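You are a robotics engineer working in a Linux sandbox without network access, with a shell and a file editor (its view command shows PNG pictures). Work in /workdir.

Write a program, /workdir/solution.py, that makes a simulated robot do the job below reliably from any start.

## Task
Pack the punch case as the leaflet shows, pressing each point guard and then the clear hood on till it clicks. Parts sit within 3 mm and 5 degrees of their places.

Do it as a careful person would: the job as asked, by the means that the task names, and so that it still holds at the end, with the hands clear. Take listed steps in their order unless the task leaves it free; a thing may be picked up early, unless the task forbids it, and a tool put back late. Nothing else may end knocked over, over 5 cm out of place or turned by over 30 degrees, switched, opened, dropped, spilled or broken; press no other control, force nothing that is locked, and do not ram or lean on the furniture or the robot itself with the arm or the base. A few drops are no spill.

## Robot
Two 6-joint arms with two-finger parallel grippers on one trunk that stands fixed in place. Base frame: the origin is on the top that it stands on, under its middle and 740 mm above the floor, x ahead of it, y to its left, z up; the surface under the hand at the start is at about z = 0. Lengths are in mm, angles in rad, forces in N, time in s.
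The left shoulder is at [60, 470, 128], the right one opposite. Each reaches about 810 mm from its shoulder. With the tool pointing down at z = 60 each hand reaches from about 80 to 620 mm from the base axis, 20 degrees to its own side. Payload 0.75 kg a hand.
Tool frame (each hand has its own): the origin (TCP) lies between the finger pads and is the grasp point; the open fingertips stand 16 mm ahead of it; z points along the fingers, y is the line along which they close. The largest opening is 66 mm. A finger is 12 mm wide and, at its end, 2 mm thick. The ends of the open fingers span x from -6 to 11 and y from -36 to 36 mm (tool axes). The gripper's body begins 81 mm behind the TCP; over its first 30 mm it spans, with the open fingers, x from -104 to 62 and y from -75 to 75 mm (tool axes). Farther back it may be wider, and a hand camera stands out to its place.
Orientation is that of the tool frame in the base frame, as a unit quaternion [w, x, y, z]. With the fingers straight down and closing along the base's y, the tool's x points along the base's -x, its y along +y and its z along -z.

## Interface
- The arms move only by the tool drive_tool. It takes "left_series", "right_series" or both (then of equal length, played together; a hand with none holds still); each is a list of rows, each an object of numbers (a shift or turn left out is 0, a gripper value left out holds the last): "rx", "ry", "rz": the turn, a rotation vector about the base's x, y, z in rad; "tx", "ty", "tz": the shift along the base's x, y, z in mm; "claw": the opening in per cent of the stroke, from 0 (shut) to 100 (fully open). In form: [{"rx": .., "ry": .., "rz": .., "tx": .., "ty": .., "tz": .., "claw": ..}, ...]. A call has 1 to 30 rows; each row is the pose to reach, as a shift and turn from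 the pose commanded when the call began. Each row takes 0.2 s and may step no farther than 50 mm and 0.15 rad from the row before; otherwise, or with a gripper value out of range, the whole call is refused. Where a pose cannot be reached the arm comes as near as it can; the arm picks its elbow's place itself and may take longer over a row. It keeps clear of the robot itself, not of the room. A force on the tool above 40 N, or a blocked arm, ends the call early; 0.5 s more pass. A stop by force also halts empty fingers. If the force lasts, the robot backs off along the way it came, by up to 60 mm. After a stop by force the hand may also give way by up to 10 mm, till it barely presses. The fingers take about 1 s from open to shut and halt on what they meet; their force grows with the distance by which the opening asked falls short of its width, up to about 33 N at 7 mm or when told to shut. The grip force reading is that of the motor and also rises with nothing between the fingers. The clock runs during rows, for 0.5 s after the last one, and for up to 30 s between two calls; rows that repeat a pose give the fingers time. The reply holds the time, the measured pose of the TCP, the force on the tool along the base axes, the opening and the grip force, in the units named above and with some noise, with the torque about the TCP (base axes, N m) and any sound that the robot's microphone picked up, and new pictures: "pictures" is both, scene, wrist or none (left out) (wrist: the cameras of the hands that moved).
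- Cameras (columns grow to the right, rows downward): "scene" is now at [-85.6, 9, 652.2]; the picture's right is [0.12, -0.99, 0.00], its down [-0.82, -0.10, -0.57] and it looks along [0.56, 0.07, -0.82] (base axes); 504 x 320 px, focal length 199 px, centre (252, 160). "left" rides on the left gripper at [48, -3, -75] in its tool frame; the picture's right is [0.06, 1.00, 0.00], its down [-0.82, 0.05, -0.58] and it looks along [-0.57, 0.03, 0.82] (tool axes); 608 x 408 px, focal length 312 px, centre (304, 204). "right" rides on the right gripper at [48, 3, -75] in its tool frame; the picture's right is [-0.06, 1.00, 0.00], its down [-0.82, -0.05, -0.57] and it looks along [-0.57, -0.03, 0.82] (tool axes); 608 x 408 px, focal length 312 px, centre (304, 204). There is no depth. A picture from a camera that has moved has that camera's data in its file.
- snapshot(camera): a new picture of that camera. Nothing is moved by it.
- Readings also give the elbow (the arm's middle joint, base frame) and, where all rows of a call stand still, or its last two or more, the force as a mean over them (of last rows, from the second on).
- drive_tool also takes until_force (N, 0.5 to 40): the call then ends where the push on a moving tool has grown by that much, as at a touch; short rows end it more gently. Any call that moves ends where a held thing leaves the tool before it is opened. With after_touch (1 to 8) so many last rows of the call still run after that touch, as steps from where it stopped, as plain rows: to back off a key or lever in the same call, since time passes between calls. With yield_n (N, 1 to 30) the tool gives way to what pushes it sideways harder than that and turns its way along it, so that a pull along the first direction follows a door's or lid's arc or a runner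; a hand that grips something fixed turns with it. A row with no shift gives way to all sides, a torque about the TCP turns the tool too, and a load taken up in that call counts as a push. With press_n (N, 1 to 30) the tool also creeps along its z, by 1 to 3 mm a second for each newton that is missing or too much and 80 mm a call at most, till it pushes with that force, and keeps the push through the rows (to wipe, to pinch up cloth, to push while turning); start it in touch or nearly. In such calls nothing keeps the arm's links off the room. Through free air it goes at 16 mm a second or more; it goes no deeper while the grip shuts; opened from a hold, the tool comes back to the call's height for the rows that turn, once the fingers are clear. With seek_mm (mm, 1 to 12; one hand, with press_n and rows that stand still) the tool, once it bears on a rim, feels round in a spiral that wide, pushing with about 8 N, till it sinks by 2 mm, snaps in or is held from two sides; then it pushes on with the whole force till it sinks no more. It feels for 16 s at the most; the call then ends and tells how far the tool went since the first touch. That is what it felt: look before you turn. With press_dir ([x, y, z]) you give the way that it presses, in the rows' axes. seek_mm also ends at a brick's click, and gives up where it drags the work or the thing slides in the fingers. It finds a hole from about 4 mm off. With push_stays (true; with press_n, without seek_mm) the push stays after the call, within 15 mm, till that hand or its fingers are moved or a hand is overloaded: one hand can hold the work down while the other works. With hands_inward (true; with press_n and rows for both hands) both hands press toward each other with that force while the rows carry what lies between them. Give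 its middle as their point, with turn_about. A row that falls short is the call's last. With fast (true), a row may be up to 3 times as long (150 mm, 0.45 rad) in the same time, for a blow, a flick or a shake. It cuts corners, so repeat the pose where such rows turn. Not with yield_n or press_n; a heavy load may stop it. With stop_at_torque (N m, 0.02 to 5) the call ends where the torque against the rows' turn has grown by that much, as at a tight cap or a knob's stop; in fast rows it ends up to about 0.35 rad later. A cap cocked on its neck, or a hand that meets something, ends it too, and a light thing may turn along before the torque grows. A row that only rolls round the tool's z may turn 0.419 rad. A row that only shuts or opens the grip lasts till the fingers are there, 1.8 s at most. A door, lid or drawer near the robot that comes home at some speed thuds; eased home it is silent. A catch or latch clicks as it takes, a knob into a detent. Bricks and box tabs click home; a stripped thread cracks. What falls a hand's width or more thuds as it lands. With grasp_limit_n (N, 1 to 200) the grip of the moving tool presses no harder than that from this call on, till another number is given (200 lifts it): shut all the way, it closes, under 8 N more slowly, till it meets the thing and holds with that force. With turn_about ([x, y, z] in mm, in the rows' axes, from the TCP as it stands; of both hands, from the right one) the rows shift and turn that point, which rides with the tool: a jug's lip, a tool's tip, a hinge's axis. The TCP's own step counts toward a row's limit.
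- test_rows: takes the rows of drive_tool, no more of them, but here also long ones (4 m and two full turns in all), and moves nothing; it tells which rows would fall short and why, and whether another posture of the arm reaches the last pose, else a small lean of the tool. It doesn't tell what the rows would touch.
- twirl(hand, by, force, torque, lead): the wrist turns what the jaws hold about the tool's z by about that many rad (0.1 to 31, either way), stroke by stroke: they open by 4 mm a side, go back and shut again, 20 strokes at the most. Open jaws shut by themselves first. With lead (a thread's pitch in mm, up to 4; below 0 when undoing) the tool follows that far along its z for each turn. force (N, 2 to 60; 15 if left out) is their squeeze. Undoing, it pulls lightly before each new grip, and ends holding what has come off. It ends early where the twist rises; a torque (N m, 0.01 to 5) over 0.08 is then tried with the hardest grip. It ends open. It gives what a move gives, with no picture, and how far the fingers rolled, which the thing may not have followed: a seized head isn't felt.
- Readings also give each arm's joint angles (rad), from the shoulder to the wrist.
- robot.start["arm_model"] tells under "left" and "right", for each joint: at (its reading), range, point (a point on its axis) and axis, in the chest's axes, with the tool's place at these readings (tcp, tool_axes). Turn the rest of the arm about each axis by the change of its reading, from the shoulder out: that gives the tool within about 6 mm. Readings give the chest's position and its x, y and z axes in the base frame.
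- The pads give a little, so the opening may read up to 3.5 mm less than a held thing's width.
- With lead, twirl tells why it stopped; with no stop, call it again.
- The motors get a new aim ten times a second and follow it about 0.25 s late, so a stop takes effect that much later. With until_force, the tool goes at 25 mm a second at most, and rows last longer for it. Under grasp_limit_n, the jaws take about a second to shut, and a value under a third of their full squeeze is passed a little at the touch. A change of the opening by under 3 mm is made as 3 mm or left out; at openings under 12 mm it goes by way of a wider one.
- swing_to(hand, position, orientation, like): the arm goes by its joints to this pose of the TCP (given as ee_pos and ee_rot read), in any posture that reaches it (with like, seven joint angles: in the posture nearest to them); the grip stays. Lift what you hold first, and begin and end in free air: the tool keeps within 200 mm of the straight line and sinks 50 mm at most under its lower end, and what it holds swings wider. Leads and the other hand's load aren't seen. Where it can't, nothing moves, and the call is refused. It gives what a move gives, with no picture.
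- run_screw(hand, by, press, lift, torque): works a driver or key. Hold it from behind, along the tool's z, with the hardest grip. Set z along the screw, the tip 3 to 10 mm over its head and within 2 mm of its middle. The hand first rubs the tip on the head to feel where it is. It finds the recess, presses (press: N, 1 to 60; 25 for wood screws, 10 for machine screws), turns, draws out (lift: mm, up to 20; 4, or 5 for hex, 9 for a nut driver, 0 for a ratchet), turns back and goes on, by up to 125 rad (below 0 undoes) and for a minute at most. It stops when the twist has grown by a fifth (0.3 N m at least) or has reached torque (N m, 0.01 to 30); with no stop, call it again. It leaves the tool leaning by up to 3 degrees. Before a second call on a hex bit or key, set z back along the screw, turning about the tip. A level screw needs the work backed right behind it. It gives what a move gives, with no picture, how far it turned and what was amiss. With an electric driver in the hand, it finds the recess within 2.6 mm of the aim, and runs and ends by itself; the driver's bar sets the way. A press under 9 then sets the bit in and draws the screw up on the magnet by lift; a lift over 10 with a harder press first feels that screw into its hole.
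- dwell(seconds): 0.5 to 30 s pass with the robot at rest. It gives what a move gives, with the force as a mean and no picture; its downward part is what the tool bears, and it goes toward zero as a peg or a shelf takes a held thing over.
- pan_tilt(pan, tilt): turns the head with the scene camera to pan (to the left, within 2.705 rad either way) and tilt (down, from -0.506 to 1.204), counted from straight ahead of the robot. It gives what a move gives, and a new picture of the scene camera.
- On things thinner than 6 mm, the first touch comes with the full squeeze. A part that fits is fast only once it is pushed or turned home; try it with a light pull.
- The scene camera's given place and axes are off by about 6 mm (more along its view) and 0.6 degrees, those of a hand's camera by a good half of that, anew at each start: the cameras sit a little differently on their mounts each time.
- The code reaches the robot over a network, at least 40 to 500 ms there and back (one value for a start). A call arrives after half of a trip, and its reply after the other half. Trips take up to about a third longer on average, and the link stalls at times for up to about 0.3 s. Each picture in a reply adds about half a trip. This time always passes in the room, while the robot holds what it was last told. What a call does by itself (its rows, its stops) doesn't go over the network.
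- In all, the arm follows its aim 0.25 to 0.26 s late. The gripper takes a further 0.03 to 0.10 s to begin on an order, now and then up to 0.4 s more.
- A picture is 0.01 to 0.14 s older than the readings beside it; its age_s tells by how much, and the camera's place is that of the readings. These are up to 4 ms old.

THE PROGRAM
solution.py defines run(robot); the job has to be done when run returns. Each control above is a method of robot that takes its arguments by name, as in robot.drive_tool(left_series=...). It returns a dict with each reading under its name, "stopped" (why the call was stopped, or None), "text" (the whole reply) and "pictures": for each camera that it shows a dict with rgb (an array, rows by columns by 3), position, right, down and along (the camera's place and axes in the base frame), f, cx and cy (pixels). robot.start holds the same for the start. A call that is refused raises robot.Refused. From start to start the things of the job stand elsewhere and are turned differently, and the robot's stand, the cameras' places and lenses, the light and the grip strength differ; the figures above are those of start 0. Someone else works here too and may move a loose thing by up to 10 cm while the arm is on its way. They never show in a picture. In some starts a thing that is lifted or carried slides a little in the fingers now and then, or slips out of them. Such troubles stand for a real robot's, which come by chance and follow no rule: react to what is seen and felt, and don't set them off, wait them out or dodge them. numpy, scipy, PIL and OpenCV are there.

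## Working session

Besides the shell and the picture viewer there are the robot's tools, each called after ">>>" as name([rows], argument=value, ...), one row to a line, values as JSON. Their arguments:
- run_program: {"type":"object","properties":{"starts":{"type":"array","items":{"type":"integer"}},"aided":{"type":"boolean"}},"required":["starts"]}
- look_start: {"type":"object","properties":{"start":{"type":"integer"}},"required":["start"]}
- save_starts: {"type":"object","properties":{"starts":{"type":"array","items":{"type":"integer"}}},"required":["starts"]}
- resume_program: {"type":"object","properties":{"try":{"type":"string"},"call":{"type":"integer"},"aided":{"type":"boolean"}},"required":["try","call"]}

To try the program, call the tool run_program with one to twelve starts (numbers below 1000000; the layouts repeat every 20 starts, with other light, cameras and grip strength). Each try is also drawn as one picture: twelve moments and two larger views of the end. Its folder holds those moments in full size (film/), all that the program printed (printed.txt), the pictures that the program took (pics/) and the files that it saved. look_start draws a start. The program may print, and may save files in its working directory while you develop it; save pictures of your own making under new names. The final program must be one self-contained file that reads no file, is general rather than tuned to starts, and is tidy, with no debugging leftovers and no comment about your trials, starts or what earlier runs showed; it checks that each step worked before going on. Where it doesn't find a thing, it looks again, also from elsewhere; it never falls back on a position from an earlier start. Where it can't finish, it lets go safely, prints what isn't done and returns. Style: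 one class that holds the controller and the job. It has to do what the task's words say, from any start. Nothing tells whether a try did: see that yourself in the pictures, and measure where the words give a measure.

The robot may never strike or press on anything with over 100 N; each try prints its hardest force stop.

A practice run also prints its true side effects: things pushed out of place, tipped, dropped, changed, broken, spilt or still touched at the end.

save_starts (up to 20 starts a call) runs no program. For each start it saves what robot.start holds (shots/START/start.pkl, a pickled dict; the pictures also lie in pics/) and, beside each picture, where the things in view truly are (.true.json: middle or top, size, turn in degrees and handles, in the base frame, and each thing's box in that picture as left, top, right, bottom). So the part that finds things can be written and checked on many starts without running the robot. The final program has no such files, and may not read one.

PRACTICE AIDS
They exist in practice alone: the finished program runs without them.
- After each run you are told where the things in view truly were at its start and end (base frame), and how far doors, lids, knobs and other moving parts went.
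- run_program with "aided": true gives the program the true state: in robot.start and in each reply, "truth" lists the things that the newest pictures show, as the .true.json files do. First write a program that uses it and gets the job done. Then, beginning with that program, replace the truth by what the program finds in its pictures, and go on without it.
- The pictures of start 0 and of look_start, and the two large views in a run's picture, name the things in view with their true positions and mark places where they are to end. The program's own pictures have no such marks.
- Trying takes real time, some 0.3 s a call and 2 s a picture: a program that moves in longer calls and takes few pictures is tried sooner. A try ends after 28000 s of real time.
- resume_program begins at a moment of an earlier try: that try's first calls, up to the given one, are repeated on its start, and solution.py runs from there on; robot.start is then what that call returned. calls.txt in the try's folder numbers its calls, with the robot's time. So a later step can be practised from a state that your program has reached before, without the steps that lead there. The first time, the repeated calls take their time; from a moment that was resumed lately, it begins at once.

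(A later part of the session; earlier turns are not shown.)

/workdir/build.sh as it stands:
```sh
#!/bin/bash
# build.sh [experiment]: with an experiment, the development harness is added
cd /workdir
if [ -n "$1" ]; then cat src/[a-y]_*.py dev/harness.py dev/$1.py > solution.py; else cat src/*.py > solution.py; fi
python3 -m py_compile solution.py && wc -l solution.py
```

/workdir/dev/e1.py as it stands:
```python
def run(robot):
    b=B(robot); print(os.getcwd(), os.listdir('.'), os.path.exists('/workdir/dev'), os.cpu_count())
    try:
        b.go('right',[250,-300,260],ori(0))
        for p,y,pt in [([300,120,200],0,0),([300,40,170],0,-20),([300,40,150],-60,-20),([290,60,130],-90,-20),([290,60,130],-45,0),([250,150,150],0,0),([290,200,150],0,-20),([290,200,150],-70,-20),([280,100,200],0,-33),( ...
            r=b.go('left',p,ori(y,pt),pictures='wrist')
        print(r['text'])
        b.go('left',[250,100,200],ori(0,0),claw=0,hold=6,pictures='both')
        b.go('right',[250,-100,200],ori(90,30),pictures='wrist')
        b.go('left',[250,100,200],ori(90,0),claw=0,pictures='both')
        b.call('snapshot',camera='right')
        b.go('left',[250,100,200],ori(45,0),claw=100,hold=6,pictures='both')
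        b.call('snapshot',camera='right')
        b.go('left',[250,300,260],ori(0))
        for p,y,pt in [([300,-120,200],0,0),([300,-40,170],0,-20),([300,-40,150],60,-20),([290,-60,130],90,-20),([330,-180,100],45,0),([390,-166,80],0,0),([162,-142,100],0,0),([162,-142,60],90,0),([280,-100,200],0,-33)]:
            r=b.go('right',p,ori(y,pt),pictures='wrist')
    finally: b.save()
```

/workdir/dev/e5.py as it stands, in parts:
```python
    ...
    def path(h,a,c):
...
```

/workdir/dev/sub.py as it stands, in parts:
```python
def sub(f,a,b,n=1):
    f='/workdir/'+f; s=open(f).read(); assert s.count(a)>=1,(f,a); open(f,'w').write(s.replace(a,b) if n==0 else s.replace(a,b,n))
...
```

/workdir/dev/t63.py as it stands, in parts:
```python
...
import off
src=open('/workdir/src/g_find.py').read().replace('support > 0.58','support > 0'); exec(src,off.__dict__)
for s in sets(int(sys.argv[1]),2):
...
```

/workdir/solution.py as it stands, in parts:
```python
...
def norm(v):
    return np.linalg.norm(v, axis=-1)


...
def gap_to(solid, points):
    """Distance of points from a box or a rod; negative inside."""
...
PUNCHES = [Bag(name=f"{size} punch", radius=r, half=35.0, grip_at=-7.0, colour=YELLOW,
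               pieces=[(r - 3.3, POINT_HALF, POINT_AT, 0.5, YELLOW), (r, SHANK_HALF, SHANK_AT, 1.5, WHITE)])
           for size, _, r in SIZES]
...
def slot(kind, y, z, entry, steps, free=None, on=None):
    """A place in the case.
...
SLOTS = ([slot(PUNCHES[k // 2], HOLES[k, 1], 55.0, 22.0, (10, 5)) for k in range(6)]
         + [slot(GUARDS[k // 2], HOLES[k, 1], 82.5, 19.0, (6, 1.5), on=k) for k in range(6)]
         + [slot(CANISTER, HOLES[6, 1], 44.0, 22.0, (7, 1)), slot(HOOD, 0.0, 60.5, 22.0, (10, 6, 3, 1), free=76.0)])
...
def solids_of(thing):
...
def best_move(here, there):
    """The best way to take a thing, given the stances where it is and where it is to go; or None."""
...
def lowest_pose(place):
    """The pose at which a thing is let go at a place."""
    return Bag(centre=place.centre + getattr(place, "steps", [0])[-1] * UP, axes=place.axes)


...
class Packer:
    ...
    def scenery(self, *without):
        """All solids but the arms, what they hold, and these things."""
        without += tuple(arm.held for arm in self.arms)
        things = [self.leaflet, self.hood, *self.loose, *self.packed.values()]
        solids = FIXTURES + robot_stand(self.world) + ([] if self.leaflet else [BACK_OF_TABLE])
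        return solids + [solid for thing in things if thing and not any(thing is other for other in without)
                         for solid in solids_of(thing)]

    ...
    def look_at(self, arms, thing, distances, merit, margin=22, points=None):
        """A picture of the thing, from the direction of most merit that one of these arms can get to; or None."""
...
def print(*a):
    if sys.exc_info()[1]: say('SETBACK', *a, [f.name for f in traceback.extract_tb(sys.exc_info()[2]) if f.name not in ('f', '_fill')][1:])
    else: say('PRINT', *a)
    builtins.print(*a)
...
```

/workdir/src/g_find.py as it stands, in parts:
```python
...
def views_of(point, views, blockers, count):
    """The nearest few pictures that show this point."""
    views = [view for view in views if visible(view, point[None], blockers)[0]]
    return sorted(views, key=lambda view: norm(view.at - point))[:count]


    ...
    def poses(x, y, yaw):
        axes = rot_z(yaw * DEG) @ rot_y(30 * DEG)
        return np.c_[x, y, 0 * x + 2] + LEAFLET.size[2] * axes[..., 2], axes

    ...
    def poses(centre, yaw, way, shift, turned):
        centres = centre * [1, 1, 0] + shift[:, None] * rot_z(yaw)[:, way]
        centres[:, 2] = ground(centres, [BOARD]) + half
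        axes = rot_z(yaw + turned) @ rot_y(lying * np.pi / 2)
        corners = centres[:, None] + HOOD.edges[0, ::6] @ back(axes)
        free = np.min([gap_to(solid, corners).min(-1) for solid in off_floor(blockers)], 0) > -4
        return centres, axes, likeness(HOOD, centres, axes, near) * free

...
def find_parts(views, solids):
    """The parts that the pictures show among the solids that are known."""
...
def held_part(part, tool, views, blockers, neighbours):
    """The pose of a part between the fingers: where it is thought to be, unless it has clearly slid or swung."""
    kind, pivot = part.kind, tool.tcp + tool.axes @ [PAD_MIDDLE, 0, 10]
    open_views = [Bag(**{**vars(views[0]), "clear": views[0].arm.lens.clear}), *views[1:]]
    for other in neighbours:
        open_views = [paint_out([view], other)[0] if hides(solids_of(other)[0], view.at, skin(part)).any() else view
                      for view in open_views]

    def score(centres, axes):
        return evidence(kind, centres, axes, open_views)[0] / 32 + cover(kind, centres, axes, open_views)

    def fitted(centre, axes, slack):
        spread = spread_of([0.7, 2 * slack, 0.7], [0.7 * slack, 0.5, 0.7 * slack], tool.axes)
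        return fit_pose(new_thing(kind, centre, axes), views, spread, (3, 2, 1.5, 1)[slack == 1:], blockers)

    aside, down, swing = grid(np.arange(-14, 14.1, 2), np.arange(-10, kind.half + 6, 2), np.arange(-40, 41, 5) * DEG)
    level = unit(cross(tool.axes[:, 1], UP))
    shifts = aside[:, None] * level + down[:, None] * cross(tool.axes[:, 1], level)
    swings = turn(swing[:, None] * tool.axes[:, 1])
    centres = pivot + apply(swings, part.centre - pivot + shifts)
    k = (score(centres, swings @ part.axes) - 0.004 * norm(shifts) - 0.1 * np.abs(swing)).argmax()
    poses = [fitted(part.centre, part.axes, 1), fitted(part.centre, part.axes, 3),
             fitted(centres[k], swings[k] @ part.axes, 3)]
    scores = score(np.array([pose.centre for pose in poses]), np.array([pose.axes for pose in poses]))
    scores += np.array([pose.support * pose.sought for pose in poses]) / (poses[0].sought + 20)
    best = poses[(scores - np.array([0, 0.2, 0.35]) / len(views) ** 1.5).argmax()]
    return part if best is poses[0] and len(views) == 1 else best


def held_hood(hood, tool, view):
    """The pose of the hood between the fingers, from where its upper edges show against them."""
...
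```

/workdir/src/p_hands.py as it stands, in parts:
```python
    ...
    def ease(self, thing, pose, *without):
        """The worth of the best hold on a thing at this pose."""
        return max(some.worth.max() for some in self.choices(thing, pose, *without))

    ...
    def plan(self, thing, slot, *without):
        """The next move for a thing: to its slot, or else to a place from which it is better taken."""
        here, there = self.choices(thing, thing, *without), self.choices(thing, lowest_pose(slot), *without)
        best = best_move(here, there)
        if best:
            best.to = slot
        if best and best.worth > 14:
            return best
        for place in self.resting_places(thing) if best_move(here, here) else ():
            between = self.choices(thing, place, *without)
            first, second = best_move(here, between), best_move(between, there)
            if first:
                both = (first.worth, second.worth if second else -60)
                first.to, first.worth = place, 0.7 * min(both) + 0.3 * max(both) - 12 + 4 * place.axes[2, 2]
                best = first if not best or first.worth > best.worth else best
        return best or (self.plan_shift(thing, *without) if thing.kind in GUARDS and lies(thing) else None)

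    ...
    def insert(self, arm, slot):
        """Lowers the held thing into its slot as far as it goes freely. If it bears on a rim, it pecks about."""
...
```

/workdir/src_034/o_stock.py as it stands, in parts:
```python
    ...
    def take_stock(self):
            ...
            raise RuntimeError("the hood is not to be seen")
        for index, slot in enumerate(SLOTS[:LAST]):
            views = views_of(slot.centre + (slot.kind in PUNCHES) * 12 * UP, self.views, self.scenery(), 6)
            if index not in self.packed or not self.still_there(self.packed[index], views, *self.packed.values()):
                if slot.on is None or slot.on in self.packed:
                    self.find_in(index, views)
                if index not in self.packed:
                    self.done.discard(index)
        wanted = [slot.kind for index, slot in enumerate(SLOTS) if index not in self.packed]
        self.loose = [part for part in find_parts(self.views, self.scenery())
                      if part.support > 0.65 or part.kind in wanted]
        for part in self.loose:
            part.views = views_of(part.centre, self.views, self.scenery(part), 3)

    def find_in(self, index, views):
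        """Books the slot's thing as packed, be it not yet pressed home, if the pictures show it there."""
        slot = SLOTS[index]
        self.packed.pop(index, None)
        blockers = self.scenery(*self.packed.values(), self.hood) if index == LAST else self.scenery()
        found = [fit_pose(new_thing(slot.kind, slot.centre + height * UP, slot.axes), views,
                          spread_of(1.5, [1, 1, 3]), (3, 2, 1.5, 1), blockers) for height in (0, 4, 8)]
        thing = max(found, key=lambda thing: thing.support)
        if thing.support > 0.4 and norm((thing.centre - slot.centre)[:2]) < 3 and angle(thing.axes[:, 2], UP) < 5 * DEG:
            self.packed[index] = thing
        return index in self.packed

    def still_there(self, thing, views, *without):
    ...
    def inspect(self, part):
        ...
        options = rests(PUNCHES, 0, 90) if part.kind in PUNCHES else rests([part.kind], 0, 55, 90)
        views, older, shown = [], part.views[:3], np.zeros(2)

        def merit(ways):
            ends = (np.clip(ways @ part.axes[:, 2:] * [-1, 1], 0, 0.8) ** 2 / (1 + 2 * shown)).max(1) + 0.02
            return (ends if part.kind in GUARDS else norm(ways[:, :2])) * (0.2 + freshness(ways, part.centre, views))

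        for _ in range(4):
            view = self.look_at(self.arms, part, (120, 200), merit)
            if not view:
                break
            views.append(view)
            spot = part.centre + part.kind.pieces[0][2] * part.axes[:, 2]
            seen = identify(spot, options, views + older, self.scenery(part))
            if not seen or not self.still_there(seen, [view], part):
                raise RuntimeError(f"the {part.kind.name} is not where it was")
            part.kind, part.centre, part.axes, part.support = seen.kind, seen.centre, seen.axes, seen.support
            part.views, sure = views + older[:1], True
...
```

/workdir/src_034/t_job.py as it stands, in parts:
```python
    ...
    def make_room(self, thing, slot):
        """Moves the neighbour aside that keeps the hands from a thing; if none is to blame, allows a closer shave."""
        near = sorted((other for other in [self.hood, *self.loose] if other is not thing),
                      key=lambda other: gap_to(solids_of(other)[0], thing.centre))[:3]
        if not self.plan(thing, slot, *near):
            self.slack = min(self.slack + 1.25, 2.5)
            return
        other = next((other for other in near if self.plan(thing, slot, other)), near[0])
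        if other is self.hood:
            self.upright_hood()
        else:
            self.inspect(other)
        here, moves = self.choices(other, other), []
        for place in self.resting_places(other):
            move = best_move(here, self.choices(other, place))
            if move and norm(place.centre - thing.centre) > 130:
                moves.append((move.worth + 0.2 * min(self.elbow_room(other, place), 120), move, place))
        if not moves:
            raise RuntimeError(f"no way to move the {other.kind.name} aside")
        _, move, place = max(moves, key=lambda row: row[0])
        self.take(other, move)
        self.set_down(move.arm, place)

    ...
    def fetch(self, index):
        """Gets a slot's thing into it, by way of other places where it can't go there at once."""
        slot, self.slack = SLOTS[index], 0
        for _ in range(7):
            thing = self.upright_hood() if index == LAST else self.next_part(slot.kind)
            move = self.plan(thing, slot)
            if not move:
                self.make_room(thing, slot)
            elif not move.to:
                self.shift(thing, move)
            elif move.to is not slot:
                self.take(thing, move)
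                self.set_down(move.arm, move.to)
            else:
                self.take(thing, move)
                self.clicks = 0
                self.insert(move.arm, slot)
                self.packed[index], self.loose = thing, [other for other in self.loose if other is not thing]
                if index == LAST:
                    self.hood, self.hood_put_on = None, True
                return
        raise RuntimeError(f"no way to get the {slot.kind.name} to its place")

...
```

```bash
cd /workdir; python3 - <<'E'
import re,collections
cur=None;d={}
for l in open('truth.txt'):
    if l.startswith('---'): cur=int(l.split()[1]); d[cur]=collections.Counter()
    else: d[cur][l[:26].strip()]+=1
mx=collections.Counter()
for c in d.values():
    for k,v in c.items(): mx[k]=max(mx[k],v)
print(mx)
E
cat > /tmp/ed.py <<'E'
import sys; sys.path.insert(0,'/workdir/dev')
from sub import *
sub('src/g_find.py','''    best = poses[(scores - np.array([0, 0.2, 0.35]) / len(views) ** 1.5).argmax()]
    return part if best is poses[0] and len(views) == 1 else best
''','''    best = poses[(scores - np.array([0, 0.2, 0.35]) / len(views) ** 1.5).argmax()]
    if len(views) == 1:
        return part if best is poses[0] else best
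    return best if best.support > poses[0].support - 0.1 else poses[0]
''')
sub('src/o_stock.py','''        wanted = [slot.kind for index, slot in enumerate(SLOTS) if index not in self.packed]
        self.loose = [part for part in find_parts(self.views, self.scenery())
                      if part.support > 0.65 or part.kind in wanted]
        for part in self.loose:
            part.views = views_of(part.centre, self.views, self.scenery(part), 3)
''','''        self.loose = self.believed(find_parts(self.views, self.scenery()))
        for part in self.loose:
            part.views = views_of(part.centre, self.views, self.scenery(part), 3)

    def believed(self, parts):
        """Those of these parts that were plainly seen, or may be of a kind that the case still lacks."""
        lacking = [slot.kind for index, slot in enumerate(SLOTS) if index not in self.packed]
        lacking += list(PUNCHES) * any(kind in PUNCHES for kind in lacking)
        return [part for part in parts if part.support > 0.65 or part.kind in lacking]
''')
sub('src/t_job.py','''                self.packed[index], self.loose = thing, [other for other in self.loose if other is not thing]
''','''                self.packed[index] = thing
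                self.loose = self.believed(other for other in self.loose if other is not thing)
''')
sub('src/p_hands.py','''        if best and best.worth > 14:
            return best
''','''        if (best and best.worth > 14) or not best_move(there, there):
            return best
''')
sub('src/t_job.py','''        """Moves the neighbour aside that keeps the hands from a thing; if none is to blame, allows a closer shave."""
        near = sorted((other for other in [self.hood, *self.loose] if other is not thing),
                      key=lambda other: gap_to(solids_of(other)[0], thing.centre))[:3]
''','''        """Moves aside what keeps the hands from a thing or its slot; if nothing is to blame, allows a closer shave."""
        crowded = (thing if self.ease(thing, lowest_pose(slot)) > -np.inf else slot).centre
        near = sorted((other for other in [self.hood, *self.loose] if other is not thing),
                      key=lambda other: gap_to(solids_of(other)[0], crowded))[:3]
''')
sub('src/t_job.py','norm(place.centre - thing.centre) > 130','norm(place.centre - crowded) > 130')
sub('src/o_stock.py','''            view = self.look_at(self.arms, part, (120, 200), merit)
''','''            view = self.look_at(self.arms, part, (120, 200), merit) or self.look_at(self.arms, part, (200, 320), merit)
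''')
E
python3 /tmp/ed.py; ./build.sh; awk 'length>120' solution.py; python3 dev/unused.py; grep -n "^PUNCHES\|^GUARDS\|^SLOTS\|^LAST" -A3 solution.py | head -50
```

```text
Counter({'green point guard': 2, 'large order punch': 2, 'medium order punch': 2, 'red point guard': 2, 'small order punch': 2, 'yellow point guard': 2, 'case foot': 1, 'clear case hood': 1, 'punch case board': 1, 'punch case leaflet': 1, 'silica gel canister': 1})
2431 solution.py
unused local take_stock place
unused local take_stock place
unused global _
unused global _
undefined set()
714:PUNCHES = [Bag(name=f"{size} punch", radius=r, half=35.0, grip_at=-7.0, colour=YELLOW,
715-               pieces=[(r - 3.3, POINT_HALF, POINT_AT, 0.5, YELLOW), (r, SHANK_HALF, SHANK_AT, 1.5, WHITE)])
716-           for size, _, r in SIZES]
717:GUARDS = [Bag(name=f"{colour} guard", radius=r, half=11.5, grip_at=1.0, colour=k,
718-              pieces=[(r - 0.3, 11.35, 0.0, 1.2, k)])
719-          for k, (_, colour, r) in enumerate(SIZES)]
720-CANISTER = Bag(name="canister", radius=11.1, half=24.0, grip_at=11.0, colour=WHITE,
--
740:SLOTS = ([slot(PUNCHES[k // 2], HOLES[k, 1], 55.0, 22.0, (10, 5)) for k in range(6)]
741-         + [slot(GUARDS[k // 2], HOLES[k, 1], 82.5, 19.0, (6, 1.5), on=k) for k in range(6)]
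742-         + [slot(CANISTER, HOLES[6, 1], 44.0, 22.0, (7, 1)), slot(HOOD, 0.0, 60.5, 22.0, (10, 6, 3, 1), free=76.0)])
743:LAST = len(SLOTS) - 1
744-
745-
746-def lies(thing):
```

```bash
cd /workdir; cat src/a_head.py src/f_things.py | sed -n 1,140p
```

```text
"""Packs the punch case: six punches, six point guards, the canister, then the clear hood.

Lengths are in mm. The world frame lies on the table under the middle of the case's foot,
x away from the robot, y along the row of holes, z up. Both arms are calibrated against the
board and the foot from their own pictures, and every part is measured again just before it
is taken, while it is held, and after it is let go.
"""
from types import SimpleNamespace as Bag

import cv2
import numpy as np
from scipy.spatial.transform import Rotation

HANDS = ("left", "right")
UP = np.array([0.0, 0.0, 1.0])
DEG = np.pi / 180



# ---------------------------------------------------------------- the things

# A thing has a kind, a centre and axes. Its z points the way that is up in the packed case.
# A round kind is made of cylinders: radius, half length, middle along z, rounding, colour.
POINT_HALF, POINT_AT, SHANK_HALF, SHANK_AT = 14.5, 20.5, 19.0, -16.0
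SIZES = (("small", "red", 7.0), ("medium", "yellow", 8.5), ("large", "green", 10.0))
PUNCHES = [Bag(name=f"{size} punch", radius=r, half=35.0, grip_at=-7.0, colour=YELLOW,
               pieces=[(r - 3.3, POINT_HALF, POINT_AT, 0.5, YELLOW), (r, SHANK_HALF, SHANK_AT, 1.5, WHITE)])
           for size, _, r in SIZES]
GUARDS = [Bag(name=f"{colour} guard", radius=r, half=11.5, grip_at=1.0, colour=k,
              pieces=[(r - 0.3, 11.35, 0.0, 1.2, k)])
          for k, (_, colour, r) in enumerate(SIZES)]
CANISTER = Bag(name="canister", radius=11.1, half=24.0, grip_at=11.0, colour=WHITE,
               pieces=[(11.1, 24.0, 0.0, 0.8, WHITE)])
HOOD = Bag(name="hood", colour=MILKY, half=40.5, grip_at=20.0, size=np.array([25.5, 106.5, 40.5]))
LEAFLET = Bag(name="leaflet", colour=WHITE, size=np.array([0.0, 210.0, 153.0]))


def new_thing(kind, centre, axes):
    return Bag(kind=kind, centre=np.array(centre, float), axes=axes, support=0.0, facing=False, views=[])


def slot(kind, y, z, entry, steps, free=None, on=None):
    """A place in the case.

    The heights above it are where its part meets the tight fit, through which it is then
    lowered, and where it is clear of everything. A guard's slot is on that of its punch.
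    """
    return Bag(kind=kind, centre=np.array([0.0, y, z]), axes=np.eye(3), entry=entry, steps=steps,
               free=free or entry, on=on, snaps=kind is HOOD or on is not None)


SLOTS = ([slot(PUNCHES[k // 2], HOLES[k, 1], 55.0, 22.0, (10, 5)) for k in range(6)]
         + [slot(GUARDS[k // 2], HOLES[k, 1], 82.5, 19.0, (6, 1.5), on=k) for k in range(6)]
         + [slot(CANISTER, HOLES[6, 1], 44.0, 22.0, (7, 1)), slot(HOOD, 0.0, 60.5, 22.0, (10, 6, 3, 1), free=76.0)])
LAST = len(SLOTS) - 1


def lies(thing):
    return abs(thing.axes[2, 2]) < 0.5


def lengthwise(hood):
    """The yaw of a level frame whose y runs along the hood, to the left."""
    along = hood.axes[:, 1] * np.sign(hood.axes[1, 1])
    return np.arctan2(-along[0], along[1])


def rest_spread(thing):
    """How unsure the pose of a resting thing is: one that lies flat can only turn and slide."""
    flat = abs(thing.axes[2, 2]) > 0.998 or abs(thing.axes[2, 2]) < 0.05
    return spread_of([0.4, 0.4, 5], [2, 2, 0.6]) if flat else spread_of(5, 2)


def skin(thing):
    return thing.centre + skin_of(thing.kind) @ thing.axes.T


def top_of(thing):
    return skin(thing)[:, 2].max()


def solids_of(thing):
    if thing.kind is HOOD:
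        return [box(thing.centre, HOOD.size, thing.axes)]
    if thing.kind is LEAFLET:
        return [box(thing.centre + 19 * thing.axes[:, 0], LEAFLET.size + [20, 2, 4], thing.axes)]
    return [box(thing.centre + at * thing.axes[:, 2], [radius, half + 1.5 * (thing.kind in PUNCHES)], thing.axes)
            for radius, half, at, _, _ in thing.kind.pieces]


def skin_of(kind):
    """A few points spread over a thing's surface, in its own axes."""
    if kind is HOOD:
        return np.stack(grid((-1, 1), (-1, -0.4, 0.4, 1), (-1, 1)), -1) * HOOD.size
    along, around = grid(np.array([-1, 0, 1]) * kind.half, np.arange(8) * np.pi / 4)
    return np.where(along > 0, kind.pieces[0][0], kind.radius)[:, None] * heading(around) + along[:, None] * UP


def held_balls(kind, centre, axes):
    """Balls that cover a thing at this pose in the tool's frame."""
    if kind is HOOD:
        middles, radius = np.stack(grid((-16, 16), np.linspace(-97, 97, 9), (-31, 0, 31)), -1), 11.0
    else:
        middles, radius = np.linspace(-1, 1, 5)[:, None] * (kind.half - 0.8 * kind.radius) * UP, kind.radius + 1
    return np.c_[centre + middles @ axes.T, np.full(len(middles), radius)]


def ground(points, fixtures=FIXTURES):
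    """The height of what lies under these points."""
    height = np.zeros(points.shape[:-1])
    for solid in fixtures:
        over = (np.abs(points - solid.centre)[..., :2] < solid.half[:2]).all(-1)
        height = np.maximum(height, over * (solid.centre[2] + solid.half[2]))
    return height


# A cylinder's outline: which end each point is on (0 for a side), and where along that stretch.
OUTLINE_END = np.repeat([0, 0, -1, 1], 8)
OUTLINE_SIDE = np.repeat([-1, 1, 0, 0], 8)
OUTLINE_SHARE = np.tile(np.linspace(-0.86, 0.86, 8), 4)


def cylinder_outline(eye, centre, axis, radius, half, rim):
    """Points round the outlines of cylinders as the eye sees them, their normals, and which count."""
    along = ((eye - centre) * axis).sum(-1, keepdims=True)
    aside = eye - centre - along * axis
    graze = np.arccos(np.minimum(radius / (norm(aside)[..., None] + 1e-9), 1))
    face_shows = OUTLINE_END * along > half
    around = np.where(face_shows, np.pi - (np.pi - graze) * OUTLINE_SHARE, graze * OUTLINE_SHARE)
    around = np.where(OUTLINE_END == 0, graze * OUTLINE_SIDE, around)[..., None]
    centre, axis, aside = centre[..., None, :], axis[..., None, :], unit(aside)[..., None, :]
    radial = np.cos(around) * aside + np.sin(around) * cross(axis, aside)
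    stretch = np.where(OUTLINE_END == 0, OUTLINE_SHARE, OUTLINE_END)[:, None]
    offsets = stretch * (half - rim) * axis + (radius - rim) * radial
    normals = unit(cross(np.where(OUTLINE_END[:, None] == 0, axis, cross(axis, radial)), centre + offsets - eye))
    normals *= np.sign((normals * offsets).sum(-1, keepdims=True))
    return centre + offsets + rim * normals, normals, face_shows | (graze > 0.6)


def box_edges(size, step):
```

```bash
cd /workdir; ./build.sh x_all
```

```text
2538 solution.py
```

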